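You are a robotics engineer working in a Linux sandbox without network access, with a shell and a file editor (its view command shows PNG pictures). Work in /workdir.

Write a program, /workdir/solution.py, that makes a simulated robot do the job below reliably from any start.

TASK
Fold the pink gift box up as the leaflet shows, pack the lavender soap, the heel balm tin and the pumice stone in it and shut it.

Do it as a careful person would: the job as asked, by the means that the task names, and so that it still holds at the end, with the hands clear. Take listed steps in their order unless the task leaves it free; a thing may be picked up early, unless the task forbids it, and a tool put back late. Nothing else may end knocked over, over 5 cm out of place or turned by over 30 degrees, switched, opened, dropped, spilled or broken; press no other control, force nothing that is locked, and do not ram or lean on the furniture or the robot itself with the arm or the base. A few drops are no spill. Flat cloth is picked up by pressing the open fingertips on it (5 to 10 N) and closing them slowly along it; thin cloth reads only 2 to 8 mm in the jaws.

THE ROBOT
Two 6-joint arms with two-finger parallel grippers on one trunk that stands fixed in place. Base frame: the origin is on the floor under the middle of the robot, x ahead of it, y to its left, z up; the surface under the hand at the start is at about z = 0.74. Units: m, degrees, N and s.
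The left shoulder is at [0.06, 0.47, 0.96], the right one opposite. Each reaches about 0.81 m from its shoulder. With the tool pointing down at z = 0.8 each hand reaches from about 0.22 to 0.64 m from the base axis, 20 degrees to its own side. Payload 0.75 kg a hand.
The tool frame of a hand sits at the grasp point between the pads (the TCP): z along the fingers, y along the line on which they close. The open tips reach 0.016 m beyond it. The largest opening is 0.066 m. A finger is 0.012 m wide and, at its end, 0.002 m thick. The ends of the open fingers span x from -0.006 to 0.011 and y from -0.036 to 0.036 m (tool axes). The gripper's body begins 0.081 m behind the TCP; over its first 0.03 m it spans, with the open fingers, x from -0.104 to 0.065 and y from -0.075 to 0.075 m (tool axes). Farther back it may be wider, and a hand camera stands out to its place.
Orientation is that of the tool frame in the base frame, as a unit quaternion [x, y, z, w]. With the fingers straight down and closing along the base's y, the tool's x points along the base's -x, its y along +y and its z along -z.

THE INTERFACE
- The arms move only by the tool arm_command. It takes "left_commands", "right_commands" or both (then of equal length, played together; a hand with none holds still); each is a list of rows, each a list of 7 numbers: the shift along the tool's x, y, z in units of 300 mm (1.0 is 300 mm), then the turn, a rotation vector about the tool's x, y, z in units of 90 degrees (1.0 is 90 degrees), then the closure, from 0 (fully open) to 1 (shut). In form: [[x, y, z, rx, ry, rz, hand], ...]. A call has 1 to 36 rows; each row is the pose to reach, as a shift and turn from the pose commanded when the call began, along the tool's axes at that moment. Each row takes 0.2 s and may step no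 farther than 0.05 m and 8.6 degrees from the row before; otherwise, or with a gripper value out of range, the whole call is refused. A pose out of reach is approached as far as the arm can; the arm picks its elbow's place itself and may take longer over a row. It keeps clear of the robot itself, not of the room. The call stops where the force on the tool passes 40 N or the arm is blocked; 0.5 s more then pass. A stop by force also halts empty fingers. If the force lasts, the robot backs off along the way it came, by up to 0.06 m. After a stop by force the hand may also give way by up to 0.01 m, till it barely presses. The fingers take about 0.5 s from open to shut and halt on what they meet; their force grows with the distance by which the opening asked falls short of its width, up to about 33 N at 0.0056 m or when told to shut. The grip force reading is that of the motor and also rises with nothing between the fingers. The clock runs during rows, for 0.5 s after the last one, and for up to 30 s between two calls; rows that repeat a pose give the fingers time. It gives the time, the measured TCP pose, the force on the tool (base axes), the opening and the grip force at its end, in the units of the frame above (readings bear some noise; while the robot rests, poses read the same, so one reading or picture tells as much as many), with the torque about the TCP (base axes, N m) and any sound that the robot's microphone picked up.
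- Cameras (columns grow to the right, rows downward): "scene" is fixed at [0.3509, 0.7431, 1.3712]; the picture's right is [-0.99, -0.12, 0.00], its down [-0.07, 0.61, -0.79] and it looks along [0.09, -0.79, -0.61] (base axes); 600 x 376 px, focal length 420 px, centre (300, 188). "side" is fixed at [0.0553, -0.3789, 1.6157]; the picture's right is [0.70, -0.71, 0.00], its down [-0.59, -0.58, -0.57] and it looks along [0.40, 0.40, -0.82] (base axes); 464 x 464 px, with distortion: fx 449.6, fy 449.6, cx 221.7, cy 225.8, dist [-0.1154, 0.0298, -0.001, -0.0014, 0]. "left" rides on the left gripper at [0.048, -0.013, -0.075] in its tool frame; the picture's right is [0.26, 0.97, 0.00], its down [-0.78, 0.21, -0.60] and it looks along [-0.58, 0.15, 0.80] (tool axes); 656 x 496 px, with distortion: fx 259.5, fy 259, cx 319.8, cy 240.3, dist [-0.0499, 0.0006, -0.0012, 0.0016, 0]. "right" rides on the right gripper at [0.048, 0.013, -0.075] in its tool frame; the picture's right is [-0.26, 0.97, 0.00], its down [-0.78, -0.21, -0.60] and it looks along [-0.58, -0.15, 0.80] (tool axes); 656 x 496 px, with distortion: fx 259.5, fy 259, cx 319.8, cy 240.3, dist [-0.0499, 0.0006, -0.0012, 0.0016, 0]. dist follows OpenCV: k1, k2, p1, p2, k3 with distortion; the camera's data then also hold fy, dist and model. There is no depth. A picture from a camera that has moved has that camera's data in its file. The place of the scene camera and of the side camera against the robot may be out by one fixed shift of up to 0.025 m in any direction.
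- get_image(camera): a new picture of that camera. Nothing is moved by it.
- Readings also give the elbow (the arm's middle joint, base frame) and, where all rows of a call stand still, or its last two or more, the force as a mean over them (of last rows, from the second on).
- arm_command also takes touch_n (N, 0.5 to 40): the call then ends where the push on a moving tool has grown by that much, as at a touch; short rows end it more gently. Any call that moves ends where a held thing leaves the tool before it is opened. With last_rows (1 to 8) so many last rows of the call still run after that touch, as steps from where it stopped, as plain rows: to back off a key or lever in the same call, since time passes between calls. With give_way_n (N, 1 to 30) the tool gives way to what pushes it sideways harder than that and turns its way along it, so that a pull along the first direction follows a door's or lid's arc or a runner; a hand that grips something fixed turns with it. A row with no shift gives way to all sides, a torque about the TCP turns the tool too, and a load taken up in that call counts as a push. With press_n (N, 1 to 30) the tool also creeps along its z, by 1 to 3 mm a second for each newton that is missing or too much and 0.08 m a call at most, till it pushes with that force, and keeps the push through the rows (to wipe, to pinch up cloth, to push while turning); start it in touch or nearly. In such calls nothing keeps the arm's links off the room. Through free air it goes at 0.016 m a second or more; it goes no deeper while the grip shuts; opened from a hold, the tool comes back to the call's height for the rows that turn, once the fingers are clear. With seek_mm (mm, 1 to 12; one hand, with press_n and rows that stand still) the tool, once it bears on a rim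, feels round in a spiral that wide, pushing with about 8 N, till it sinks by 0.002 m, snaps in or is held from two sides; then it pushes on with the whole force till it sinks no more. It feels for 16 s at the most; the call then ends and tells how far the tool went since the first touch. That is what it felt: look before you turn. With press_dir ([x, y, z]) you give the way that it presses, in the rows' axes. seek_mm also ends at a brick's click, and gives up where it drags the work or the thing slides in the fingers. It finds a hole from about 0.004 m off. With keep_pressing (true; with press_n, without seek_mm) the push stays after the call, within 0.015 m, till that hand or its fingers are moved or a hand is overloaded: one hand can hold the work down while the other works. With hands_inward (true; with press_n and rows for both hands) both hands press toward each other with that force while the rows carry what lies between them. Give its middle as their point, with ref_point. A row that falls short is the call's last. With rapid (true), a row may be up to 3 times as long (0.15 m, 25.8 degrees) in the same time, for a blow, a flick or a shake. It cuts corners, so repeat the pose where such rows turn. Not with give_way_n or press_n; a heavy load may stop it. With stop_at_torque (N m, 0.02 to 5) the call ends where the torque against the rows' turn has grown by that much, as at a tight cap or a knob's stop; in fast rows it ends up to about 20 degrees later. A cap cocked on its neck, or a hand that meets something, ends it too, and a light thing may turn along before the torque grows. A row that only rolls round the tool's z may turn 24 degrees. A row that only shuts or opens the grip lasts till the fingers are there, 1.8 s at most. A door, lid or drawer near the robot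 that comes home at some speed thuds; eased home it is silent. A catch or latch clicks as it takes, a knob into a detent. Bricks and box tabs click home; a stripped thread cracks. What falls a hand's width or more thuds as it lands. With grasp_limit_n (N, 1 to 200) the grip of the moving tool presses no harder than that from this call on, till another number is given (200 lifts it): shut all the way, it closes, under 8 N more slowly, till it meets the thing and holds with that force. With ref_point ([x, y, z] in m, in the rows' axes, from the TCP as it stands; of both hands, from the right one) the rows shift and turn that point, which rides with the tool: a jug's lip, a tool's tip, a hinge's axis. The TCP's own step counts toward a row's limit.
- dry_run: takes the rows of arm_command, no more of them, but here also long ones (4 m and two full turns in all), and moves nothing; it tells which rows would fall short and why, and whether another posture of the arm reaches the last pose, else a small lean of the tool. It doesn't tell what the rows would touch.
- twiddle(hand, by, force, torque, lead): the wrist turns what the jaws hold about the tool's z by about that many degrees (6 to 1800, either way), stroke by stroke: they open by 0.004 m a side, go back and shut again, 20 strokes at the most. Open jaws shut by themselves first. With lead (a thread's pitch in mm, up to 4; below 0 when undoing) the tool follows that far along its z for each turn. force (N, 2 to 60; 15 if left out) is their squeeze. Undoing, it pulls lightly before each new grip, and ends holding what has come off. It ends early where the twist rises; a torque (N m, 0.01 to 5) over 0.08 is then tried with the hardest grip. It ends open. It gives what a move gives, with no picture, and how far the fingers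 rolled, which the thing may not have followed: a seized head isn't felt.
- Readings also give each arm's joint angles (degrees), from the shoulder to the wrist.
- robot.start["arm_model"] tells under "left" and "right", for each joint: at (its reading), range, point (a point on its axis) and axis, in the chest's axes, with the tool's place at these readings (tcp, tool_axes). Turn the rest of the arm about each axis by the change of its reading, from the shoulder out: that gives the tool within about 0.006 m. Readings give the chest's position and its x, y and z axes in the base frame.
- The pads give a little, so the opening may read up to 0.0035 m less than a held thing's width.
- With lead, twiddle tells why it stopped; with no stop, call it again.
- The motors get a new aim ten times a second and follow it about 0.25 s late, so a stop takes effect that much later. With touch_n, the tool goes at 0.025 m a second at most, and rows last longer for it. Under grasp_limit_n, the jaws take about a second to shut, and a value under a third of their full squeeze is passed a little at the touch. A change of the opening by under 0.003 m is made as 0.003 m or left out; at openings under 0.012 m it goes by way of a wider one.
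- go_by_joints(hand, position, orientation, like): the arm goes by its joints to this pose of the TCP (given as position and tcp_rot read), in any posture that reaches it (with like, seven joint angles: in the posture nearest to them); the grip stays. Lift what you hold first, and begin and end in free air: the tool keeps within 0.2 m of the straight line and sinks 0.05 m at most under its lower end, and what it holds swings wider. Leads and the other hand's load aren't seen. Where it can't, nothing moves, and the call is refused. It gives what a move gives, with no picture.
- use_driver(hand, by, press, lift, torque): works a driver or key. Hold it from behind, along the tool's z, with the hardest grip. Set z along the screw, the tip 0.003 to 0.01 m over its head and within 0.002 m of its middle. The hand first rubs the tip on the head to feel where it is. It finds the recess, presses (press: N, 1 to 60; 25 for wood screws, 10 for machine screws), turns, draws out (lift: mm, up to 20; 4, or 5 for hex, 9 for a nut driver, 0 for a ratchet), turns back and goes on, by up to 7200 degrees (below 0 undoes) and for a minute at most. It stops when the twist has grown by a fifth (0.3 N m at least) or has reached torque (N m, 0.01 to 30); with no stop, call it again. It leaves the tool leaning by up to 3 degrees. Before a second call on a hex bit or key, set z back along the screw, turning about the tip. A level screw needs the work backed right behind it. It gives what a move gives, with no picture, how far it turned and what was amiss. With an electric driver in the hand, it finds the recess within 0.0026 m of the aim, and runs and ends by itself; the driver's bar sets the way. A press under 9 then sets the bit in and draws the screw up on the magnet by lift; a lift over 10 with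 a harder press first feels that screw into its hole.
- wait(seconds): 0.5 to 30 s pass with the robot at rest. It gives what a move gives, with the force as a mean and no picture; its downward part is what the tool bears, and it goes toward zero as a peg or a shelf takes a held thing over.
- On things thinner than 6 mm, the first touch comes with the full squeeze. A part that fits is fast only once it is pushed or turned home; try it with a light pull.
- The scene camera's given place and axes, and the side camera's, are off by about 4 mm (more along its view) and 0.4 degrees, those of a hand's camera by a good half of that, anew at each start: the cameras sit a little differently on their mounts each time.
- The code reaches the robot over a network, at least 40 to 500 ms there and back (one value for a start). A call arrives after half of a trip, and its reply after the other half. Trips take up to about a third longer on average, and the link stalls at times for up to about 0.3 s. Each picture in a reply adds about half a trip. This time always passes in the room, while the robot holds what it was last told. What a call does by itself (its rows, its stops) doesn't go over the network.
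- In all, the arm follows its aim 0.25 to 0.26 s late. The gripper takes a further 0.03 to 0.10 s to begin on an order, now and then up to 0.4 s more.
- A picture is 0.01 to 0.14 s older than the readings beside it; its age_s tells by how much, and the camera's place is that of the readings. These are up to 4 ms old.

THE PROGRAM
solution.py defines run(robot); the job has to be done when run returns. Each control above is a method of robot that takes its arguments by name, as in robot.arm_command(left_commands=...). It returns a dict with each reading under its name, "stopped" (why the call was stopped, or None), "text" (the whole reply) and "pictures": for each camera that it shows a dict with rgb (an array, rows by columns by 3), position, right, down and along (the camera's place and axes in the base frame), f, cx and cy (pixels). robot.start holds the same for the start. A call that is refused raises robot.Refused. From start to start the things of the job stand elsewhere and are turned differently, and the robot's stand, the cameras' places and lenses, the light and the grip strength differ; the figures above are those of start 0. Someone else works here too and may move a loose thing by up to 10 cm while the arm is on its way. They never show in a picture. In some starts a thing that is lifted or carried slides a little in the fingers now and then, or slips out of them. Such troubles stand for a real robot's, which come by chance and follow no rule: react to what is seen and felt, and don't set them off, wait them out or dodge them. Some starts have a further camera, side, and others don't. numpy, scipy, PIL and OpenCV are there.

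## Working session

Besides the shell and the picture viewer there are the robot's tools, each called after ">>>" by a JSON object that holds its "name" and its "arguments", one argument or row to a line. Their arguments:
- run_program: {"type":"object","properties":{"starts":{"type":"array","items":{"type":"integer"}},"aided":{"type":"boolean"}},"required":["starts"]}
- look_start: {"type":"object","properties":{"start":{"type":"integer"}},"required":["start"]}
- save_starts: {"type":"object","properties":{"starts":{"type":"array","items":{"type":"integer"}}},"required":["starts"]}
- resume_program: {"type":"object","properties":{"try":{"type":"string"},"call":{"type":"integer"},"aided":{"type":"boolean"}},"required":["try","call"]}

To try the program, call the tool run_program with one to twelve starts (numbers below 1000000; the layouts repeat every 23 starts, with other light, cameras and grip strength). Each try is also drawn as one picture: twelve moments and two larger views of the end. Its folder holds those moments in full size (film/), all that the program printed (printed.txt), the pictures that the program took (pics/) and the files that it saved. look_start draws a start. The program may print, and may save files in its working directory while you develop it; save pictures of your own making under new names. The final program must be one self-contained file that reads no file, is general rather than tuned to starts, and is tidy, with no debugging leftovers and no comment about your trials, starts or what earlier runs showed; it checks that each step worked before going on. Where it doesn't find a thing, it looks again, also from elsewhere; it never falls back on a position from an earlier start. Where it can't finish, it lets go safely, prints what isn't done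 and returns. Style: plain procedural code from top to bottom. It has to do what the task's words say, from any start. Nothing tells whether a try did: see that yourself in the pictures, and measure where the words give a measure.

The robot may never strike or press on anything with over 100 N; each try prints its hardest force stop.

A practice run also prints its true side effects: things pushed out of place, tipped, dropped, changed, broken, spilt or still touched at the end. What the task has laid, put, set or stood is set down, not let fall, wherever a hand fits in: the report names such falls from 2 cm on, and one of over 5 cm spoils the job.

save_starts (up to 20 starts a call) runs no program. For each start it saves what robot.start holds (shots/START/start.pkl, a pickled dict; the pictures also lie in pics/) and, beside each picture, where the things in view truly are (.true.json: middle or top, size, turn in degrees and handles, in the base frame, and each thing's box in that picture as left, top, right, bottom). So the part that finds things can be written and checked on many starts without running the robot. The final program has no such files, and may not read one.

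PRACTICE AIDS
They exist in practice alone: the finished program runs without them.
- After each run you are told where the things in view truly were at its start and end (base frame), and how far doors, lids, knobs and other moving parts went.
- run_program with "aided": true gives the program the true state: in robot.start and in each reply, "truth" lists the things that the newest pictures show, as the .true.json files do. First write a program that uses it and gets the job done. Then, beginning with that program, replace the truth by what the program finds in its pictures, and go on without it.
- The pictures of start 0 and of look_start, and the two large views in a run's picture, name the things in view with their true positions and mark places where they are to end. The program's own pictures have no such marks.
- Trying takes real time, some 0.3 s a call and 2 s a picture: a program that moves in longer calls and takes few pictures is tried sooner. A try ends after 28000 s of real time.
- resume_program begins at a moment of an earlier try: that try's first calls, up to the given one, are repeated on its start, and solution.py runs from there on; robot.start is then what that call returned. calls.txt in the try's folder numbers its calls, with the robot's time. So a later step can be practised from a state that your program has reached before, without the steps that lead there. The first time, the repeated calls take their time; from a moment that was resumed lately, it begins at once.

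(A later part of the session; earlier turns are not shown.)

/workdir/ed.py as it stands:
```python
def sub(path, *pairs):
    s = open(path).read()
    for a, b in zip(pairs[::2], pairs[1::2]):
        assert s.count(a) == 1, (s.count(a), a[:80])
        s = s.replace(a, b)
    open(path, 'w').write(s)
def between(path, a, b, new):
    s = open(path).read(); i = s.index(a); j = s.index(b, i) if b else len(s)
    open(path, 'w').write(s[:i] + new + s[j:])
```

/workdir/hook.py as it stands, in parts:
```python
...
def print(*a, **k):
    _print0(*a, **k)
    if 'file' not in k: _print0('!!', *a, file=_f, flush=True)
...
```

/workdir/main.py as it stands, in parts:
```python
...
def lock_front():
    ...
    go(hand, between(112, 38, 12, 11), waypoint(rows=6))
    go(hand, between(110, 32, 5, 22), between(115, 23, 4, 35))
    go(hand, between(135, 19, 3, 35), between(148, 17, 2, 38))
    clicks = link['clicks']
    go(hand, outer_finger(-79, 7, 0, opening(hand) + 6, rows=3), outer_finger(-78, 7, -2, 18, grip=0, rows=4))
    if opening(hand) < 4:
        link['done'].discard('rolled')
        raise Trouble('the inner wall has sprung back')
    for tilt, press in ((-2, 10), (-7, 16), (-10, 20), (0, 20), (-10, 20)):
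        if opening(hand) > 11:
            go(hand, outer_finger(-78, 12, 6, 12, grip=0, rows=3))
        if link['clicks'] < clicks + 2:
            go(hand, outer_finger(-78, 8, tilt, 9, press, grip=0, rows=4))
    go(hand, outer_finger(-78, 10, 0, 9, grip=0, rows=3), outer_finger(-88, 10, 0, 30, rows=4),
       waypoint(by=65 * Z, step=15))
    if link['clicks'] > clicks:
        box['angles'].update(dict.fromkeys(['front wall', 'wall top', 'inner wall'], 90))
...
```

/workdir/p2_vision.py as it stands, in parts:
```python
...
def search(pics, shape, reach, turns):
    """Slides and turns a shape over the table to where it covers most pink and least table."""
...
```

```bash
cd /workdir && ./S 058_start118 12 'lock_front' 130 | head -24; ./L 058 170 | grep -E "^===|!!|STOP|^END|Error"
```

```text
S12 call 400 t=790 real=85 locking the inner wall
 1 pin [393.4 33.7 0.7] [-0.6 3.7 -0.3] 281/0.95 nbe=91(85) ffe=92(86) fbe=91(84)
.404 pin l [-1.4 56.8 14.9] [-0.9 2.4 -0.6] [-3.7 3.3 3.5] w=0.0/26 fw=53 wt=17 iw=0 ns=80 fs=82 nfe=86 ffe=86 [394 30 1]
.405 pin l [0 55.2 6.4] [0.6 0.8 0.8] [-1.6 3.9 21.4] w=0.0/26 fw=53 wt=17 iw=0 ns=80 fs=82 nfe=86 ffe=86 [395 29 0]
.408 swing r [0.6 -174.3 130.9] [0.6 0.8 1] [0.5 0.5 2.6] w=0.0/24 fw=53 wt=17 iw=0 ns=80 fs=82 nfe=86 ffe=86 [395 29 0]
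.409 r [-3.2 -64.5 85.9] [-3.2 1.7 -0.1] [-6.8 -8.7 2.3] w=0.0/24 fw=89 wt=24 iw=2 ns=80 fs=82 nfe=91 ffe=90 [395 29 0]
.410 r [-2.4 -67.5 52.3] [-2.5 4.8 2.8] [4 5.9 0.5] w=58.6/1 fw=91 wt=53 iw=16 ns=82 fs=82 nfe=98 ffe=98 [395 29 0]
.411 r [-1.1 -67.3 48.2] [-1.2 1.3 0.6] [3.5 4.5 7.7] w=24.4/7 fw=91 wt=54 iw=35 ns=83 fs=83 nfe=98 ffe=98 [395 29 0]
 STOP 412  stopped in row 6 (right hand): the held thing left the tool
.413 r [-3.6 -72 29] [-3.4 -3 -13.3] [0 2.1 8.8] w=20.9/3 fw=88 wt=97 iw=56 ns=90 fs=90 nfe=90 ffe=90 [395 28 0]
.414 r [-3.1 -63.4 21.3] [-2.9 -5.4 -8.4] [-6.5 -5.9 4.2] w=42.9/1 fw=87 wt=88 iw=44 ns=89 fs=89 nfe=89 ffe=89 [395 28 0]
.415 r [-2.7 -65 14.6] [-2.7 -1.6 -3] [-8.6 -9.6 5.2] w=28.1/2 fw=88 wt=96 iw=55 ns=90 fs=90 nfe=90 ffe=90 [395 28 0]
.416 r [-0.6 -73.5 5.9] [-0.5 -4.2 -0.9] [-4.2 -8 6.9] w=8.4/26 fw=90 wt=71 iw=109 ns=90 fs=88 nfe=90 ffe=90 [396 29 1]
.417 r [-0.7 -73.5 5.8] [-0.8 0 -2] [7.3 9.2 7.8] w=8.4/26 fw=90 wt=71 iw=109 ns=90 fs=88 nfe=90 ffe=90 [396 29 1]
.418 r [-0.6 -73.7 5.3] [-0.6 -0.1 -2.2] [-4.7 -7.6 21.9] w=9.3/29 fw=90 wt=77 iw=104 ns=90 fs=89 nfe=90 ffe=90 [396 29 1]
.419 r [-0.8 -74.5 4.9] [-0.7 -1 -2.4] [-8.8 -11.1 28] w=11.0/33 fw=91 wt=79 iw=102 ns=90 fs=89 nfe=90 ffe=90 [396 29 1]
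.420 r [-0.9 -73.4 4] [-1 0.3 -3.9] [8.7 13.2 15.5] w=8.4/26 fw=90 wt=80 iw=101 ns=90 fs=89 nfe=90 ffe=90 [396 29 1]
 TXT 421  heard: click, click
.421 r [-0.8 -74.3 3.8] [-0.7 -0.8 -3.5] [-11.2 -15.2 26.5] w=10.7/33 fw=91 wt=80 iw=100 ns=90 fs=89 nfe=90 ffe=90 [396 29 1]
.422 r [-0.6 -75.8 71.6] [-0.5 -2.7 -3.5] [0.1 -1.4 -3.8] w=29.6/0 fw=90 wt=80 iw=99 ns=90 fs=89 nfe=90 ffe=90 [396 29 1]
.423 r [0.4 -72.5 59.3] [0.4 -0.3 -2.7] [8.9 10.1 -3.6] w=0.0/26 fw=90 wt=80 iw=99 ns=90 fs=89 nfe=90 ffe=90 [396 29 1]
.424 settle r [0.5 -72.2 60.6] [0.5 -0 -1.4] [8.2 10.6 -1.9] w=0.0/26 fw=90 wt=80 iw=99 ns=90 fs=89 nfe=90 ffe=90 [396 29 1]
.425 r [-0.2 -72.1 51.1] [-0.3 -0.2 -0.9] [-1.8 -0.8 4.4] w=0.0/26 fw=89 wt=90 iw=89 ns=90 fs=89 nfe=90 ffe=90 [396 29 1]
.426 lift l [-2.9 59.3 102.5] [-0.5 0.1 -3] [-0.2 0.6 -4.4] w=0.0/26 fw=89 wt=90 iw=89 ns=90 fs=89 nfe=90 ffe=90 [396 29 1]
=== 058_start118
 STOP 412 fold_front/lock_front stopped in row 6 (right hand): the held thing left the tool
END t=851 real=185 fw=89 wt=90 iw=89 bw=2 lid=-1 flap=0 ns=90 nfe=90 nbe=85 nw=1 fs=89 ffe=90 fbe=84 fw=1 heel [166.1 -250.9 12] pumi [225.3 -319.6 11] lave [-86 489.8 12
```

```bash
cd /workdir && cat > t9.py <<'EOF'
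import glob, re, sys
for f in sorted(sum((glob.glob(f'runs/{p}*/log.txt') for p in sys.argv[1:]), [])):
    t = open(f).read(); m = re.search(r'locking the inner wall\n(.*?)(\nS\d|\nEND)', t, re.S)
    if not m: continue
    out = []
    for l in m.group(1).split('\n'):
        if 'heard' in l: out.append('C' * l.count('click'))
        if ' survey' in l: out.append('|')
        g = re.search(r'lock_front r tip \[(.*?)\].*F \[(.*?)\] w=([\d.]+)/(\d+) fw=(\S+) wt=(\S+) iw=(\S+)', l)
        if g and 1 < float(g[3]) < 24 and int(g[4]) > 14:
            p = [float(x) for x in g[1].split()]; out.append(f"z{p[2]:.0f}w{float(g[3]):.0f}/{g[4]}:{g[6]}")
    print(f.split('/')[1][:3], f.split('start')[1][:-8].rjust(3), ' '.join(out)[:170])
EOF
python3 t9.py 047 048 049 050 051 053 056 058
```

```text
047   0 z10w23/32:92 z11w9/33:72 CC z10w8/33:81 |
047  10 z13w24/31:96 z14w12/30:71 z12w8/20:78 CC z12w9/33:80 |
047  11 z12w21/20:90 z12w21/21:88 z12w11/18:70 CC z4w10/15:81 |
047  12 z14w19/24:86 z14w19/24:84 z14w9/24:70 CC z14w9/24:80 |
047  14 z10w22/28:91 z10w9/31:72 CC z10w8/31:80 |
047  15 z10w12/18:69 z9w9/25:72 CC z8w8/23:80 |
047  16 z9w8/28:71 z8w8/27:71 z8w9/29:76 CC z8w11/33:80 |
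047   4 z11w12/26:70 CC z9w9/18:80 |
047   6 z12w23/23:95 z13w11/23:70 z12w10/20:70 CC z11w9/19:80 |
047   7 z7w9/26:71 z7w8/26:71 z6w9/29:77 CC z6w11/33:79 |
047   8 z10w24/22:96 z11w13/23:71 z10w10/18:70 CC z3w9/17:81 |
047   9 z10w23/25:91 z10w9/28:72 CC z10w8/28:80 |
050  17 z7w8/19:70 z6w8/19:72 CC z4w9/30:79 |
050  18 z12w23/32:96 z13w9/25:70 CC z12w8/22:80 |
050  21 z13w17/22:80 z12w17/22:79 z12w9/23:71 CC z11w9/23:80 |
050   3 z12w24/20:96 z14w20/18:89 z14w20/18:88 z14w13/20:72 z13w14/21:70 z11w9/21:75 CC z9w11/21:81 |
051  42 z10w24/29:92 z10w9/30:73 CC z9w8/32:80 |
051  43 z9w8/28:70 z9w8/28:70 z8w9/31:77 CC z8w11/34:80 |
051  45 z10w11/20:70 z10w10/18:70 CC z8w9/24:80 |
051  47 z10w22/30:88 z11w9/33:72 CC z11w8/33:80 |
051  48 z11w20/26:86 z11w9/30:72 z10w8/27:79 CC z10w9/30:80 |
051  49 z10w11/17:69 z10w8/26:71 z9w9/28:76 CC z9w10/32:79 |
051  50 z12w10/26:70 z11w8/20:73 CC z10w9/22:80 |
051  51 z10w24/21:94 z11w11/16:70 z10w10/17:70 CC z5w9/21:80 |
051  53 z8w9/18:71 z8w8/18:73 CC z7w9/29:80 |
051  59 z9w22/27:85 z9w9/33:71 CC z9w8/33:80 |
051  61 z13w22/32:91 z14w9/32:72 CC z13w8/30:81 |
053 118 z14w2/32:-0 z14w2/33:-0 z14w3/33:5 z14w3/33:6 z14w2/33:0 z14w3/33:6 | | z14w2/33:-1 z14w2/33:-0 z14w3/33:5 z14w3/33:6 z14w2/33:-1 z14w2/33:4 | z14w2/33:-4 z14w2/33:-2 z14
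053 131 z11w22/26:92 z12w9/25:72 CC z12w8/23:80 |
056 118 z5w8/28:70 z5w8/28:70 z5w9/31:76 z4w11/33:78 z3w8/29:79 CC z3w10/33:80 z4w8/28:80 |
058 118 z6w8/26:71 z6w8/26:71 z5w9/29:77 z5w11/33:79 z4w8/26:80 CC z4w11/33:80 |
```

```bash
cd /workdir && python3 - <<'EOF'
from ed import *
sub('p3_ops.py', "((-2, 10), (-7, 16), (-10, 20), (0, 20), (-10, 20)):", "((-2, 10), (-7, 16), (-10, 20), (0, 20), (-10, 20), (2, 20), (-13, 20)):")
EOF
./mk && cp main.py solution.py && awk 'length>120' solution.py; md5sum solution.py
```

```text
a54edf7b86802e6c64eb7a5f1be0859a  solution.py
```

>>> {"name": "run_program", "arguments": {
  "starts": [141,159,154,140,142,143,145,146,151,152,155,160]
}}

```text
start 141: the program ran to its end; ended at 1328 s after 694 calls; force stops 0; side effects: none; picture: runs/059_start141/film.png
truly, at the start (base frame, m): pink gift box middle [0.343, 0.138, 0.741], turned 72.0 degrees; lavender soap middle [0.598, 0.068, 0.752], turned -15.0 degrees; pink gift box inside top [0.342, 0.138, 0.743], turned 72.0 degrees; heel balm tin middle [0.581, -0.033, 0.752], turned -48.0 degrees; pumice stone middle [0.543, -0.108, 0.751], turned -39.0 degrees; pink gift box right side middle [0.379, 0.248, 0.741], turned to 0.0 degrees (shut 90.0, open 0.0); pink gift box right back ear middle [0.284, 0.278, 0.741], turned to 0.0 degrees (shut 90.0, open 0.0); pink gift box right front ear middle [0.477, 0.216, 0.741], turned to -0.0 degrees (shut 90.0, open 0.0); pink gift box back wall middle [0.248, 0.169, 0.741], turned to -0.0 degrees (shut 90.0, open 0.0); pink gift box front wall middle [0.439, 0.106, 0.741], turned to -0.0 degrees (shut 90.0, open 0.0); pink gift box wall top middle [0.465, 0.098, 0.741], turned to -0.0 degrees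 (shut 90.0, open 0.0); pink gift box inner wall middle [0.491, 0.089, 0.741], turned to -0.0 degrees (shut 90.0, open 0.0); pink gift box left side middle [0.307, 0.028, 0.741], turned to 0.0 degrees (shut 90.0, open 0.0); pink gift box right lid wing middle [0.187, 0.3, 0.741], turned to 0.0 degrees (shut 90.0, open 0.0); pink gift box lid middle [0.157, 0.199, 0.741], turned to -0.0 degrees (shut 90.0, open 0.0); pink gift box left back ear middle [0.212, 0.059, 0.741], turned to 0.0 degrees (shut 90.0, open 0.0)
truly, at the end (base frame, m): pink gift box middle [0.382, -0.019, 0.741], turned 1.0 degrees; lavender soap middle [0.381, 0.015, 0.755], turned -180.0 degrees; pink gift box inside top [0.382, -0.018, 0.743], turned 1.0 degrees; heel balm tin middle [0.337, -0.039, 0.755], turned -59.0 degrees; pumice stone middle [0.419, -0.04, 0.754], turned 1.0 degrees; pink gift box wall top middle [0.383, -0.093, 0.789], turned to 91.0 degrees (shut 90.0, open 0.0); pink gift box front wall middle [0.383, -0.096, 0.766], turned to 89.4 degrees (shut 90.0, open 0.0); pink gift box inner wall middle [0.383, -0.089, 0.766], turned to 88.1 degrees (shut 90.0, open 0.0); pink gift box lid flap middle [0.383, -0.085, 0.764], turned to 84.8 degrees (shut 90.0, open 0.0); pink gift box left front ear middle [0.321, -0.094, 0.766], turned to 89.6 degrees (shut 90.0, open 0.0); pink gift box right front ear middle [0.446, -0.091, 0.766], turned to 89.6 degrees (shut 90.0, open 0.0); pink gift box lid middle [0.381, -0.012, 0.786], turned to 94.9 degrees (shut 90.0, open 0.0); pink gift box back wall middle [0.38, 0.058, 0.766], turned to 87.6 degrees (shut 90.0, open 0.0); pink gift box right back ear middle [0.445, 0.056, 0.766], turned to 89.4 degrees (shut 90.0, open 0.0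); pink gift box left side middle [0.29, -0.021, 0.766], turned to 89.7 degrees (shut 90.0, open 0.0); pink gift box right lid wing middle [0.467, -0.013, 0.768], turned to 94.5 degrees (shut 90.0, open 0.0)
truly, parts that move: pink gift box right side turns from 90 (shut) to 0 (open) degrees: 0 at the start, 0 to 142.6 on the way, 89.7 at the end; pink gift box right back ear turns from 90 (shut) to 0 (open) degrees: 0 at the start, -18 to 145.9 on the way, 89.4 at the end; pink gift box right front ear turns from 90 (shut) to 0 (open) degrees: -0 at the start, -18 to 146.3 on the way, 89.6 at the end; pink gift box back wall turns from 90 (shut) to 0 (open) degrees: -0 at the start, -0.5 to 90.5 on the way, 87.6 at the end; pink gift box front wall turns from 90 (shut) to 0 (open) degrees: -0 at the start, -0 to 90.9 on the way, 89.4 at the end; pink gift box wall top turns from 90 (shut) to 0 (open) degrees: -0 at the start, -0 to 98.1 on the way, 91 at the end; pink gift box inner wall turns from 90 (shut) to 0 (open) degrees: -0 at the start, -0 to 109.5 on the way, 88.1 at the end; pink gift box left side turns from 90 (shut) to 0 (open) degrees: 0 at the start, 0 to 146.7 on the way, 89.7 at the end
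The box is folded, packed and shut.

start 159: the program ran to its end; ended at 1306 s after 714 calls; force stops 0; side effects: none; picture: runs/059_start159/film.png
truly, at the start (base frame, m): pink gift box middle [0.35, 0.18, 0.741], turned 48.0 degrees; lavender soap middle [0.659, 0.107, 0.752], turned -21.0 degrees; pink gift box inside top [0.349, 0.181, 0.743], turned 48.0 degrees; heel balm tin middle [0.574, 0.221, 0.752], turned -49.0 degrees; pumice stone middle [0.503, -0.048, 0.751], turned -38.0 degrees; pink gift box right side middle [0.428, 0.265, 0.741], turned to 0.0 degrees (shut 90.0, open 0.0); leaflet middle [0.637, 0.409, 0.873], turned -40.0 degrees; pink gift box left front ear middle [0.348, 0.025, 0.741], turned to -0.0 degrees (shut 90.0, open 0.0); pink gift box right front ear middle [0.504, 0.196, 0.741], turned to -0.0 degrees (shut 90.0, open 0.0); pink gift box right back ear middle [0.354, 0.333, 0.741], turned to 0.0 degrees (shut 90.0, open 0.0); pink gift box left side middle [0.272, 0.094, 0.741], turned to 0.0 degrees (shut 90.0, open 0.0); pink gift box inner wall middle [0.465, 0.075, 0.741], turned to 0.0 degrees (shut 90.0, open 0.0); pink gift box wall top middle [0.445, 0.093, 0.741], turned to -0.0 degrees (shut 90.0, open 0.0); pink gift box front wall middle [0.424, 0.112, 0.741], turned to -0.0 degrees (shut 90.0, open 0.0); pink gift box back wall middle [0.276, 0.248, 0.741], turned to -0.0 degrees (shut 90.0, open 0.0); pink gift box right lid wing middle [0.274, 0.392, 0.741], turned to 0.0 degrees (shut 90.0, open 0.0)
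truly, at the end (base frame, m): pink gift box middle [0.412, 0.026, 0.741], turned 4.0 degrees; lavender soap middle [0.412, 0.06, 0.755], turned 7.0 degrees; pink gift box inside top [0.412, 0.028, 0.743], turned 4.0 degrees; heel balm tin middle [0.368, 0.0, 0.755], turned -68.0 degrees; pumice stone middle [0.452, 0.004, 0.754], turned 5.0 degrees; pink gift box wall top middle [0.416, -0.047, 0.79], turned to 86.1 degrees (shut 90.0, open 0.0); pink gift box back wall middle [0.407, 0.104, 0.766], turned to 87.4 degrees (shut 90.0, open 0.0); pink gift box left front ear middle [0.354, -0.051, 0.766], turned to 89.6 degrees (shut 90.0, open 0.0); pink gift box front wall middle [0.417, -0.05, 0.766], turned to 89.4 degrees (shut 90.0, open 0.0); pink gift box left back ear middle [0.343, 0.095, 0.766], turned to 89.4 degrees (shut 90.0, open 0.0); pink gift box inner wall middle [0.416, -0.043, 0.766], turned to 93.0 degrees (shut 90.0, open 0.0); pink gift box lid flap middle [0.416, -0.039, 0.77], turned to 86.9 degrees (shut 90.0, open 0.0); pink gift box right back ear middle [0.472, 0.104, 0.766], turned to 89.4 degrees (shut 90.0, open 0.0); pink gift box right front ear middle [0.479, -0.043, 0.766], turned to 89.6 degrees (shut 90.0, open 0.0); pink gift box lid middle [0.411, 0.033, 0.789], turned to 92.7 degrees (shut 90.0, open 0.0); pink gift box left lid wing middle [0.325, 0.025, 0.771], turned to 92.0 degrees (shut 90.0, open 0.0)
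truly, parts that move: pink gift box right side turns from 90 (shut) to 0 (open) degrees: 0 at the start, 0 to 146.8 on the way, 89.8 at the end; pink gift box left front ear turns from 90 (shut) to 0 (open) degrees: -0 at the start, -62.2 to 148.7 on the way, 89.6 at the end; pink gift box right front ear turns from 90 (shut) to 0 (open) degrees: -0 at the start, -27.9 to 146 on the way, 89.6 at the end; pink gift box right back ear turns from 90 (shut) to 0 (open) degrees: 0 at the start, -27.9 to 147 on the way, 89.4 at the end; pink gift box left side turns from 90 (shut) to 0 (open) degrees: 0 at the start, 0 to 155.8 on the way, 89.7 at the end; pink gift box inner wall turns from 90 (shut) to 0 (open) degrees: 0 at the start, 0 to 109 on the way, 93 at the end; pink gift box wall top turns from 90 (shut) to 0 (open) degrees: -0 at the start, -0 to 97.4 on the way, 86.1 at the end; pink gift box front wall turns from 90 (shut) to 0 (open) degrees: -0 at the start, -0.1 to 90.6 on the way, 89.4 at the end
locking the inner wall: the right hand cannot reach [406. -33. 762.]
locking the inner wall: the right hand cannot reach [408. -38. 762.]
locking the inner wall: the right hand cannot reach [410. -39. 762.]
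locking the inner wall: the right hand cannot reach [406. -31. 762.]
Backing off: the right hand cannot reach [412. -26. 890.]
The box is folded, packed and shut.

start 154: the program ran to its end; ended at 1068 s after 544 calls; force stops 0; side effects: none; picture: runs/059_start154/film.png
truly, at the start (base frame, m): pink gift box middle [0.369, 0.016, 0.741], turned -10.0 degrees; lavender soap middle [0.624, -0.249, 0.752], turned -94.0 degrees; pink gift box inside top [0.369, 0.018, 0.743], turned -10.0 degrees; heel balm tin middle [0.535, -0.245, 0.752], turned -60.0 degrees; pumice stone middle [0.458, -0.216, 0.751], turned -94.0 degrees; pink gift box inner wall middle [0.343, -0.137, 0.741], turned to 0.0 degrees (shut 90.0, open 0.0); pink gift box wall top middle [0.348, -0.11, 0.741], turned to -0.0 degrees (shut 90.0, open 0.0); pink gift box front wall middle [0.352, -0.083, 0.741], turned to -0.0 degrees (shut 90.0, open 0.0); pink gift box left side middle [0.255, 0.035, 0.741], turned to 0.0 degrees (shut 90.0, open 0.0); pink gift box right front ear middle [0.466, -0.104, 0.741], turned to -0.0 degrees (shut 90.0, open 0.0); pink gift box left back ear middle [0.272, 0.134, 0.741], turned to 0.0 degrees (shut 90.0, open 0.0); pink gift box left front ear middle [0.238, -0.066, 0.741], turned to -0.0 degrees (shut 90.0, open 0.0); pink gift box back wall middle [0.386, 0.115, 0.741], turned to -0.0 degrees (shut 90.0, open 0.0); pink gift box left lid wing middle [0.298, 0.23, 0.741], turned to 0.0 degrees (shut 90.0, open 0.0); pink gift box lid middle [0.402, 0.209, 0.741], turned to 0.0 degrees (shut 90.0, open 0.0); pink gift box right side middle [0.483, -0.003, 0.741], turned to 0.0 degrees (shut 90.0, open 0.0)
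truly, at the end (base frame, m): pink gift box middle [0.373, -0.027, 0.741], turned 2.0 degrees; lavender soap middle [0.37, 0.005, 0.755], turned 1.0 degrees; pink gift box inside top [0.373, -0.025, 0.743], turned 2.0 degrees; heel balm tin middle [0.33, -0.053, 0.755], turned -59.0 degrees; pumice stone middle [0.412, -0.049, 0.754], turned -2.0 degrees; pink gift box wall top middle [0.375, -0.1, 0.79], turned to 90.4 degrees (shut 90.0, open 0.0); pink gift box front wall middle [0.375, -0.104, 0.766], turned to 89.4 degrees (shut 90.0, open 0.0); pink gift box inner wall middle [0.375, -0.096, 0.766], turned to 88.8 degrees (shut 90.0, open 0.0); pink gift box lid flap middle [0.375, -0.092, 0.768], turned to 86.4 degrees (shut 90.0, open 0.0); pink gift box right front ear middle [0.437, -0.098, 0.766], turned to 89.6 degrees (shut 90.0, open 0.0); pink gift box left front ear middle [0.313, -0.102, 0.766], turned to 89.6 degrees (shut 90.0, open 0.0); pink gift box lid middle [0.373, -0.02, 0.789], turned to 93.3 degrees (shut 90.0, open 0.0); pink gift box right lid wing middle [0.457, -0.02, 0.77], turned to 98.4 degrees (shut 90.0, open 0.0); pink gift box back wall middle [0.37, 0.051, 0.766], turned to 87.4 degrees (shut 90.0, open 0.0); pink gift box right side middle [0.464, -0.024, 0.766], turned to 89.7 degrees (shut 90.0, open 0.0); pink gift box left lid wing middle [0.287, -0.025, 0.77], turned to 92.7 degrees (shut 90.0, open 0.0)
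truly, parts that move: pink gift box inner wall turns from 90 (shut) to 0 (open) degrees: 0 at the start, 0 to 109.2 on the way, 88.8 at the end; pink gift box wall top turns from 90 (shut) to 0 (open) degrees: -0 at the start, -0 to 98.1 on the way, 90.4 at the end; pink gift box front wall turns from 90 (shut) to 0 (open) degrees: -0 at the start, -0 to 91.1 on the way, 89.4 at the end; pink gift box left side turns from 90 (shut) to 0 (open) degrees: 0 at the start, 0 to 143.3 on the way, 89.7 at the end; pink gift box right front ear turns from 90 (shut) to 0 (open) degrees: -0 at the start, -21.7 to 147.5 on the way, 89.6 at the end; pink gift box left back ear turns from 90 (shut) to 0 (open) degrees: 0 at the start, -20 to 147.5 on the way, 90 at the end; pink gift box left front ear turns from 90 (shut) to 0 (open) degrees: -0 at the start, -20.1 to 148.1 on the way, 89.6 at the end; pink gift box back wall turns from 90 (shut) to 0 (open) degrees: -0 at the start, -2.4 to 90.5 on the way, 87.4 at the end
The box is folded, packed and shut.

start 140: the program ran to its end; ended at 1011 s after 529 calls; force stops 0; side effects: none; picture: runs/059_start140/film.png
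truly, at the start (base frame, m): pink gift box middle [0.39, -0.015, 0.741], turned 21.0 degrees; lavender soap middle [0.524, -0.271, 0.752], turned -115.0 degrees; pink gift box inside top [0.389, -0.014, 0.743], turned 21.0 degrees; heel balm tin middle [0.438, -0.27, 0.752], turned -107.0 degrees; pumice stone middle [0.342, -0.262, 0.751], turned -119.0 degrees; pink gift box left back ear middle [0.246, 0.038, 0.741], turned to 0.0 degrees (shut 90.0, open 0.0); pink gift box left side middle [0.281, -0.056, 0.741], turned to 0.0 degrees (shut 90.0, open 0.0); pink gift box back wall middle [0.354, 0.079, 0.741], turned to -0.0 degrees (shut 90.0, open 0.0); pink gift box left lid wing middle [0.221, 0.134, 0.741], turned to 0.0 degrees (shut 90.0, open 0.0); pink gift box lid middle [0.32, 0.168, 0.741], turned to -0.0 degrees (shut 90.0, open 0.0); pink gift box left front ear middle [0.318, -0.152, 0.741], turned to -0.0 degrees (shut 90.0, open 0.0); pink gift box inner wall middle [0.444, -0.16, 0.741], turned to -0.0 degrees (shut 90.0, open 0.0); pink gift box front wall middle [0.425, -0.11, 0.741], turned to -0.0 degrees (shut 90.0, open 0.0); pink gift box wall top middle [0.435, -0.135, 0.741], turned to -0.0 degrees (shut 90.0, open 0.0); pink gift box right back ear middle [0.462, 0.119, 0.741], turned to 0.0 degrees (shut 90.0, open 0.0); pink gift box right side middle [0.498, 0.025, 0.741], turned to 0.0 degrees (shut 90.0, open 0.0)
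truly, at the end (base frame, m): pink gift box middle [0.383, -0.024, 0.741], turned 1.0 degrees; lavender soap middle [0.381, 0.007, 0.755], turned 2.0 degrees; pink gift box inside top [0.383, -0.023, 0.743], turned 1.0 degrees; heel balm tin middle [0.337, -0.048, 0.755], turned -105.0 degrees; pumice stone middle [0.417, -0.047, 0.754], turned 0.0 degrees; pink gift box wall top middle [0.385, -0.098, 0.789], turned to 91.4 degrees (shut 90.0, open 0.0); pink gift box front wall middle [0.385, -0.101, 0.766], turned to 89.4 degrees (shut 90.0, open 0.0); pink gift box inner wall middle [0.385, -0.094, 0.766], turned to 87.8 degrees (shut 90.0, open 0.0); pink gift box lid flap middle [0.385, -0.089, 0.765], turned to 85.2 degrees (shut 90.0, open 0.0); pink gift box left front ear middle [0.323, -0.099, 0.766], turned to 89.6 degrees (shut 90.0, open 0.0); pink gift box right front ear middle [0.448, -0.096, 0.766], turned to 89.6 degrees (shut 90.0, open 0.0); pink gift box lid middle [0.383, -0.017, 0.787], turned to 94.4 degrees (shut 90.0, open 0.0); pink gift box back wall middle [0.381, 0.053, 0.766], turned to 87.5 degrees (shut 90.0, open 0.0); pink gift box right back ear middle [0.446, 0.051, 0.766], turned to 89.4 degrees (shut 90.0, open 0.0); pink gift box right lid wing middle [0.468, -0.017, 0.769], turned to 97.4 degrees (shut 90.0, open 0.0); pink gift box left lid wing middle [0.297, -0.022, 0.769], turned to 91.2 degrees (shut 90.0, open 0.0)
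truly, parts that move: pink gift box left back ear turns from 90 (shut) to 0 (open) degrees: 0 at the start, -26.9 to 146.9 on the way, 90 at the end; pink gift box left side turns from 90 (shut) to 0 (open) degrees: 0 at the start, 0 to 145.8 on the way, 89.6 at the end; pink gift box back wall turns from 90 (shut) to 0 (open) degrees: -0 at the start, -1.6 to 90.5 on the way, 87.5 at the end; pink gift box left lid wing turns from 90 (shut) to 0 (open) degrees: 0 at the start, 0 to 155.2 on the way, 91.2 at the end; pink gift box lid turns from 90 (shut) to 0 (open) degrees: -0 at the start, -1.3 to 94.4 on the way, 94.4 at the end; pink gift box left front ear turns from 90 (shut) to 0 (open) degrees: -0 at the start, -26.9 to 148.2 on the way, 89.6 at the end; pink gift box inner wall turns from 90 (shut) to 0 (open) degrees: -0 at the start, -0.1 to 108.3 on the way, 87.8 at the end; pink gift box front wall turns from 90 (shut) to 0 (open) degrees: -0 at the start, -0.1 to 90.8 on the way, 89.4 at the end
The box is folded, packed and shut.

start 142: the program ran to its end; ended at 1014 s after 523 calls; force stops 0; side effects: none; picture: runs/059_start142/film.png
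truly, at the start (base frame, m): pink gift box middle [0.399, -0.016, 0.741], turned -34.0 degrees; lavender soap middle [0.517, -0.238, 0.752], turned -80.0 degrees; pink gift box inside top [0.4, -0.014, 0.743], turned -34.0 degrees; heel balm tin middle [0.441, -0.274, 0.752], turned -69.0 degrees; pumice stone middle [0.301, -0.301, 0.751], turned -128.0 degrees; pink gift box left side middle [0.303, 0.048, 0.741], turned to 0.0 degrees (shut 90.0, open 0.0); pink gift box left front ear middle [0.246, -0.037, 0.741], turned to -0.0 degrees (shut 90.0, open 0.0); pink gift box right front ear middle [0.439, -0.165, 0.741], turned to -0.0 degrees (shut 90.0, open 0.0); pink gift box left back ear middle [0.358, 0.132, 0.741], turned to 0.0 degrees (shut 90.0, open 0.0); pink gift box front wall middle [0.343, -0.1, 0.741], turned to -0.0 degrees (shut 90.0, open 0.0); pink gift box inner wall middle [0.313, -0.145, 0.741], turned to 0.0 degrees (shut 90.0, open 0.0); pink gift box wall top middle [0.328, -0.123, 0.741], turned to -0.0 degrees (shut 90.0, open 0.0); pink gift box back wall middle [0.455, 0.068, 0.741], turned to -0.0 degrees (shut 90.0, open 0.0); pink gift box left lid wing middle [0.422, 0.209, 0.741], turned to 0.0 degrees (shut 90.0, open 0.0); pink gift box right side middle [0.495, -0.08, 0.741], turned to 0.0 degrees (shut 90.0, open 0.0); pink gift box lid middle [0.508, 0.148, 0.741], turned to 0.0 degrees (shut 90.0, open 0.0)
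truly, at the end (base frame, m): pink gift box middle [0.383, -0.029, 0.741], turned 0.0 degrees; lavender soap middle [0.382, 0.001, 0.755], turned 0.0 degrees; pink gift box inside top [0.383, -0.028, 0.743], turned 0.0 degrees; heel balm tin middle [0.338, -0.05, 0.755], turned -69.0 degrees; pumice stone middle [0.419, -0.052, 0.754], turned 179.0 degrees; pink gift box wall top middle [0.383, -0.103, 0.79], turned to 90.1 degrees (shut 90.0, open 0.0); pink gift box front wall middle [0.383, -0.106, 0.766], turned to 89.4 degrees (shut 90.0, open 0.0); pink gift box inner wall middle [0.383, -0.099, 0.766], turned to 89.0 degrees (shut 90.0, open 0.0); pink gift box lid flap middle [0.383, -0.095, 0.764], turned to 84.9 degrees (shut 90.0, open 0.0); pink gift box right front ear middle [0.446, -0.102, 0.766], turned to 89.6 degrees (shut 90.0, open 0.0); pink gift box left front ear middle [0.321, -0.103, 0.766], turned to 89.6 degrees (shut 90.0, open 0.0); pink gift box lid middle [0.383, -0.022, 0.787], turned to 94.7 degrees (shut 90.0, open 0.0); pink gift box right lid wing middle [0.467, -0.024, 0.768], turned to 98.7 degrees (shut 90.0, open 0.0); pink gift box right side middle [0.474, -0.029, 0.766], turned to 89.8 degrees (shut 90.0, open 0.0); pink gift box back wall middle [0.382, 0.048, 0.766], turned to 87.5 degrees (shut 90.0, open 0.0); pink gift box left lid wing middle [0.296, -0.025, 0.768], turned to 89.7 degrees (shut 90.0, open 0.0)
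truly, parts that move: pink gift box left side turns from 90 (shut) to 0 (open) degrees: 0 at the start, 0 to 147.1 on the way, 89.7 at the end; pink gift box left front ear turns from 90 (shut) to 0 (open) degrees: -0 at the start, -29.7 to 148.3 on the way, 89.6 at the end; pink gift box right front ear turns from 90 (shut) to 0 (open) degrees: -0 at the start, -22.8 to 146.7 on the way, 89.6 at the end; pink gift box left back ear turns from 90 (shut) to 0 (open) degrees: 0 at the start, -29.6 to 148.2 on the way, 90 at the end; pink gift box front wall turns from 90 (shut) to 0 (open) degrees: -0 at the start, -0.1 to 90.6 on the way, 89.4 at the end; pink gift box inner wall turns from 90 (shut) to 0 (open) degrees: 0 at the start, 0 to 109.1 on the way, 89 at the end; pink gift box wall top turns from 90 (shut) to 0 (open) degrees: -0 at the start, -0 to 97.1 on the way, 90.1 at the end; pink gift box back wall turns from 90 (shut) to 0 (open) degrees: -0 at the start, -1.5 to 90.5 on the way, 87.5 at the end
The box is folded, packed and shut.

start 143: the program ran to its end; ended at 918 s after 508 calls; force stops 0; side effects: none; picture: runs/059_start143/film.png
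truly, at the start (base frame, m): pink gift box middle [0.349, 0.043, 0.741], turned -1.0 degrees; lavender soap middle [0.567, -0.251, 0.752], turned -123.0 degrees; pink gift box inside top [0.349, 0.045, 0.743], turned -1.0 degrees; heel balm tin middle [0.433, -0.281, 0.752], turned -121.0 degrees; pumice stone middle [0.312, -0.223, 0.751], turned -64.0 degrees; pink gift box back wall middle [0.351, 0.144, 0.741], turned to -0.0 degrees (shut 90.0, open 0.0); pink gift box front wall middle [0.347, -0.057, 0.741], turned to -0.0 degrees (shut 90.0, open 0.0); pink gift box right side middle [0.465, 0.041, 0.741], turned to 0.0 degrees (shut 90.0, open 0.0); pink gift box left side middle [0.233, 0.046, 0.741], turned to -0.0 degrees (shut 90.0, open 0.0); pink gift box wall top middle [0.346, -0.085, 0.741], turned to -0.0 degrees (shut 90.0, open 0.0); pink gift box right back ear middle [0.466, 0.141, 0.741], turned to 0.0 degrees (shut 90.0, open 0.0); pink gift box right front ear middle [0.462, -0.061, 0.741], turned to -0.0 degrees (shut 90.0, open 0.0); pink gift box inner wall middle [0.346, -0.112, 0.741], turned to 0.0 degrees (shut 90.0, open 0.0); pink gift box left back ear middle [0.236, 0.146, 0.741], turned to 0.0 degrees (shut 90.0, open 0.0); pink gift box left front ear middle [0.231, -0.057, 0.741], turned to -0.0 degrees (shut 90.0, open 0.0); pink gift box lid middle [0.353, 0.24, 0.741], turned to 0.0 degrees (shut 90.0, open 0.0)
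truly, at the end (base frame, m): pink gift box middle [0.383, -0.032, 0.741], turned 1.0 degrees; lavender soap middle [0.381, -0.004, 0.755], turned 2.0 degrees; pink gift box inside top [0.383, -0.031, 0.743], turned 1.0 degrees; heel balm tin middle [0.336, -0.055, 0.755], turned -120.0 degrees; pumice stone middle [0.421, -0.056, 0.754], turned 1.0 degrees; pink gift box wall top middle [0.384, -0.106, 0.789], turned to 91.4 degrees (shut 90.0, open 0.0); pink gift box front wall middle [0.384, -0.109, 0.766], turned to 89.4 degrees (shut 90.0, open 0.0); pink gift box inner wall middle [0.384, -0.102, 0.766], turned to 87.8 degrees (shut 90.0, open 0.0); pink gift box lid flap middle [0.384, -0.098, 0.764], turned to 85.0 degrees (shut 90.0, open 0.0); pink gift box right front ear middle [0.447, -0.105, 0.766], turned to 89.6 degrees (shut 90.0, open 0.0); pink gift box left front ear middle [0.322, -0.107, 0.766], turned to 89.6 degrees (shut 90.0, open 0.0); pink gift box lid middle [0.383, -0.025, 0.787], turned to 94.7 degrees (shut 90.0, open 0.0); pink gift box right lid wing middle [0.47, -0.026, 0.768], turned to 91.3 degrees (shut 90.0, open 0.0); pink gift box right side middle [0.475, -0.031, 0.766], turned to 89.6 degrees (shut 90.0, open 0.0); pink gift box left lid wing middle [0.296, -0.029, 0.768], turned to 89.9 degrees (shut 90.0, open 0.0); pink gift box left side middle [0.292, -0.034, 0.766], turned to 89.7 degrees (shut 90.0, open 0.0)
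truly, parts that move: pink gift box back wall turns from 90 (shut) to 0 (open) degrees: -0 at the start, -0.4 to 90.5 on the way, 90.5 at the end; pink gift box front wall turns from 90 (shut) to 0 (open) degrees: -0 at the start, -0 to 90.7 on the way, 89.4 at the end; pink gift box right side turns from 90 (shut) to 0 (open) degrees: 0 at the start, 0 to 144.4 on the way, 89.6 at the end; pink gift box left side turns from 90 (shut) to 0 (open) degrees: -0 at the start, -0 to 151.3 on the way, 89.7 at the end; pink gift box wall top turns from 90 (shut) to 0 (open) degrees: -0 at the start, -0 to 98 on the way, 91.4 at the end; pink gift box right back ear turns from 90 (shut) to 0 (open) degrees: 0 at the start, -22.9 to 146.7 on the way, 90 at the end; pink gift box right front ear turns from 90 (shut) to 0 (open) degrees: -0 at the start, -22.9 to 146.9 on the way, 89.6 at the end; pink gift box inner wall turns from 90 (shut) to 0 (open) degrees: 0 at the start, 0 to 109.4 on the way, 87.8 at the end
The box is folded, packed and shut.

start 145: the program ran to its end; ended at 1018 s after 554 calls; force stops 0; side effects: none; picture: runs/059_start145/film.png
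truly, at the start (base frame, m): pink gift box middle [0.394, 0.012, 0.741], turned 8.0 degrees; lavender soap middle [0.531, -0.369, 0.752], turned -59.0 degrees; pink gift box inside top [0.394, 0.014, 0.743], turned 8.0 degrees; heel balm tin middle [0.338, -0.222, 0.752], turned -80.0 degrees; pumice stone middle [0.458, -0.264, 0.751], turned -67.0 degrees; pink gift box inner wall middle [0.415, -0.141, 0.741], turned to 0.0 degrees (shut 90.0, open 0.0); pink gift box left side middle [0.28, -0.003, 0.741], turned to 0.0 degrees (shut 90.0, open 0.0); pink gift box wall top middle [0.411, -0.115, 0.741], turned to -0.0 degrees (shut 90.0, open 0.0); pink gift box left back ear middle [0.267, 0.096, 0.741], turned to 0.0 degrees (shut 90.0, open 0.0); pink gift box left front ear middle [0.293, -0.104, 0.741], turned to -0.0 degrees (shut 90.0, open 0.0); pink gift box front wall middle [0.408, -0.088, 0.741], turned to -0.0 degrees (shut 90.0, open 0.0); pink gift box back wall middle [0.381, 0.112, 0.741], turned to -0.0 degrees (shut 90.0, open 0.0); pink gift box left lid wing middle [0.264, 0.196, 0.741], turned to 0.0 degrees (shut 90.0, open 0.0); pink gift box right front ear middle [0.522, -0.074, 0.741], turned to -0.0 degrees (shut 90.0, open 0.0); pink gift box lid middle [0.369, 0.207, 0.741], turned to 0.0 degrees (shut 90.0, open 0.0); pink gift box right side middle [0.509, 0.027, 0.741], turned to 0.0 degrees (shut 90.0, open 0.0)
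truly, at the end (base frame, m): pink gift box middle [0.376, -0.033, 0.741], turned 0.0 degrees; lavender soap middle [0.38, 0.0, 0.755], turned 0.0 degrees; pink gift box inside top [0.376, -0.032, 0.743], turned 0.0 degrees; heel balm tin middle [0.332, -0.054, 0.755], turned -79.0 degrees; pumice stone middle [0.414, -0.056, 0.754], turned -1.0 degrees; pink gift box wall top middle [0.377, -0.107, 0.789], turned to 91.2 degrees (shut 90.0, open 0.0); pink gift box front wall middle [0.377, -0.11, 0.766], turned to 89.4 degrees (shut 90.0, open 0.0); pink gift box lid flap middle [0.377, -0.099, 0.77], turned to 87.2 degrees (shut 90.0, open 0.0); pink gift box inner wall middle [0.377, -0.103, 0.766], turned to 88.0 degrees (shut 90.0, open 0.0); pink gift box left front ear middle [0.314, -0.107, 0.766], turned to 89.6 degrees (shut 90.0, open 0.0); pink gift box lid middle [0.376, -0.026, 0.79], turned to 92.4 degrees (shut 90.0, open 0.0); pink gift box right lid wing middle [0.462, -0.029, 0.772], turned to 95.5 degrees (shut 90.0, open 0.0); pink gift box left lid wing middle [0.29, -0.03, 0.771], turned to 91.8 degrees (shut 90.0, open 0.0); pink gift box right side middle [0.468, -0.033, 0.766], turned to 89.8 degrees (shut 90.0, open 0.0); pink gift box left side middle [0.285, -0.034, 0.766], turned to 89.6 degrees (shut 90.0, open 0.0); pink gift box back wall middle [0.376, 0.044, 0.766], turned to 87.3 degrees (shut 90.0, open 0.0)
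truly, parts that move: pink gift box inner wall turns from 90 (shut) to 0 (open) degrees: 0 at the start, -0.1 to 110.4 on the way, 88 at the end; pink gift box left side turns from 90 (shut) to 0 (open) degrees: 0 at the start, 0 to 147.6 on the way, 89.6 at the end; pink gift box wall top turns from 90 (shut) to 0 (open) degrees: -0 at the start, -0 to 98 on the way, 91.2 at the end; pink gift box left back ear turns from 90 (shut) to 0 (open) degrees: 0 at the start, -31.7 to 147.8 on the way, 90 at the end; pink gift box left front ear turns from 90 (shut) to 0 (open) degrees: -0 at the start, -31.8 to 147.3 on the way, 89.6 at the end; pink gift box front wall turns from 90 (shut) to 0 (open) degrees: -0 at the start, -0.1 to 90.6 on the way, 89.4 at the end; pink gift box back wall turns from 90 (shut) to 0 (open) degrees: -0 at the start, -0.3 to 90.5 on the way, 87.3 at the end; pink gift box left lid wing turns from 90 (shut) to 0 (open) degrees: 0 at the start, 0 to 156.5 on the way, 91.8 at the end
The box is folded, packed and shut.

start 146: the program ran to its end; ended at 951 s after 533 calls; force stops 0; side effects: none; picture: runs/059_start146/film.png
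truly, at the start (base frame, m): pink gift box middle [0.356, -0.052, 0.741], turned 14.0 degrees; lavender soap middle [0.522, -0.252, 0.752], turned -96.0 degrees; pink gift box inside top [0.356, -0.05, 0.743], turned 14.0 degrees; heel balm tin middle [0.436, -0.294, 0.752], turned -84.0 degrees; pumice stone middle [0.364, -0.29, 0.751], turned -90.0 degrees; pink gift box back wall middle [0.332, 0.046, 0.741], turned to -0.0 degrees (shut 90.0, open 0.0); pink gift box right back ear middle [0.444, 0.073, 0.741], turned to 0.0 degrees (shut 90.0, open 0.0); pink gift box lid middle [0.308, 0.138, 0.741], turned to -0.0 degrees (shut 90.0, open 0.0); pink gift box left back ear middle [0.22, 0.017, 0.741], turned to 0.0 degrees (shut 90.0, open 0.0); pink gift box right side middle [0.468, -0.024, 0.741], turned to 0.0 degrees (shut 90.0, open 0.0); pink gift box left side middle [0.244, -0.08, 0.741], turned to 0.0 degrees (shut 90.0, open 0.0); pink gift box right lid wing middle [0.41, 0.167, 0.741], turned to 0.0 degrees (shut 90.0, open 0.0); pink gift box left lid wing middle [0.205, 0.116, 0.741], turned to 0.0 degrees (shut 90.0, open 0.0); pink gift box front wall middle [0.38, -0.15, 0.741], turned to -0.0 degrees (shut 90.0, open 0.0); pink gift box lid flap middle [0.286, 0.227, 0.741], turned to 0.0 degrees (shut 90.0, open 0.0); pink gift box wall top middle [0.387, -0.176, 0.741], turned to -0.0 degrees (shut 90.0, open 0.0)
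truly, at the end (base frame, m): pink gift box middle [0.379, -0.024, 0.741], turned 1.0 degrees; lavender soap middle [0.376, 0.008, 0.755], turned 2.0 degrees; pink gift box inside top [0.379, -0.022, 0.743], turned 1.0 degrees; pink gift box wall top middle [0.38, -0.097, 0.789], turned to 93.4 degrees (shut 90.0, open 0.0); pink gift box front wall middle [0.38, -0.101, 0.766], turned to 89.4 degrees (shut 90.0, open 0.0); pink gift box inner wall middle [0.38, -0.094, 0.765], turned to 85.7 degrees (shut 90.0, open 0.0); pink gift box lid flap middle [0.38, -0.089, 0.767], turned to 86.0 degrees (shut 90.0, open 0.0); pink gift box right front ear middle [0.443, -0.096, 0.766], turned to 89.6 degrees (shut 90.0, open 0.0); pink gift box left front ear middle [0.318, -0.099, 0.765], turned to 89.6 degrees (shut 90.0, open 0.0); pink gift box lid middle [0.379, -0.017, 0.788], turned to 93.7 degrees (shut 90.0, open 0.0); pink gift box back wall middle [0.377, 0.054, 0.766], turned to 87.4 degrees (shut 90.0, open 0.0); pink gift box right lid wing middle [0.463, -0.018, 0.77], turned to 97.8 degrees (shut 90.0, open 0.0); pink gift box left lid wing middle [0.292, -0.021, 0.77], turned to 91.2 degrees (shut 90.0, open 0.0); pink gift box right side middle [0.47, -0.022, 0.766], turned to 89.7 degrees (shut 90.0, open 0.0); pink gift box left side middle [0.287, -0.026, 0.766], turned to 90.2 degrees (shut 90.0, open 0.0); pink gift box right back ear middle [0.442, 0.051, 0.766], turned to 89.4 degrees (shut 90.0, open 0.0)
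truly, parts that move: pink gift box back wall turns from 90 (shut) to 0 (open) degrees: -0 at the start, -1.1 to 90.5 on the way, 87.4 at the end; pink gift box right back ear turns from 90 (shut) to 0 (open) degrees: 0 at the start, -20.4 to 146.4 on the way, 89.4 at the end; pink gift box lid turns from 90 (shut) to 0 (open) degrees: -0 at the start, -1.4 to 93.7 on the way, 93.7 at the end; pink gift box left back ear turns from 90 (shut) to 0 (open) degrees: 0 at the start, -42.6 to 147.6 on the way, 90 at the end; pink gift box right side turns from 90 (shut) to 0 (open) degrees: 0 at the start, 0 to 143.5 on the way, 89.7 at the end; pink gift box left side turns from 90 (shut) to 0 (open) degrees: 0 at the start, 0 to 150.2 on the way, 90.2 at the end; pink gift box right lid wing turns from 90 (shut) to 0 (open) degrees: 0 at the start, 0 to 167.2 on the way, 97.8 at the end; pink gift box left lid wing turns from 90 (shut) to 0 (open) degrees: 0 at the start, 0 to 155.3 on the way, 91.2 at the end
The box is folded, packed and shut.

start 151: the program ran to its end; ended at 991 s after 502 calls; force stops 0; side effects: none; picture: runs/059_start151/film.png
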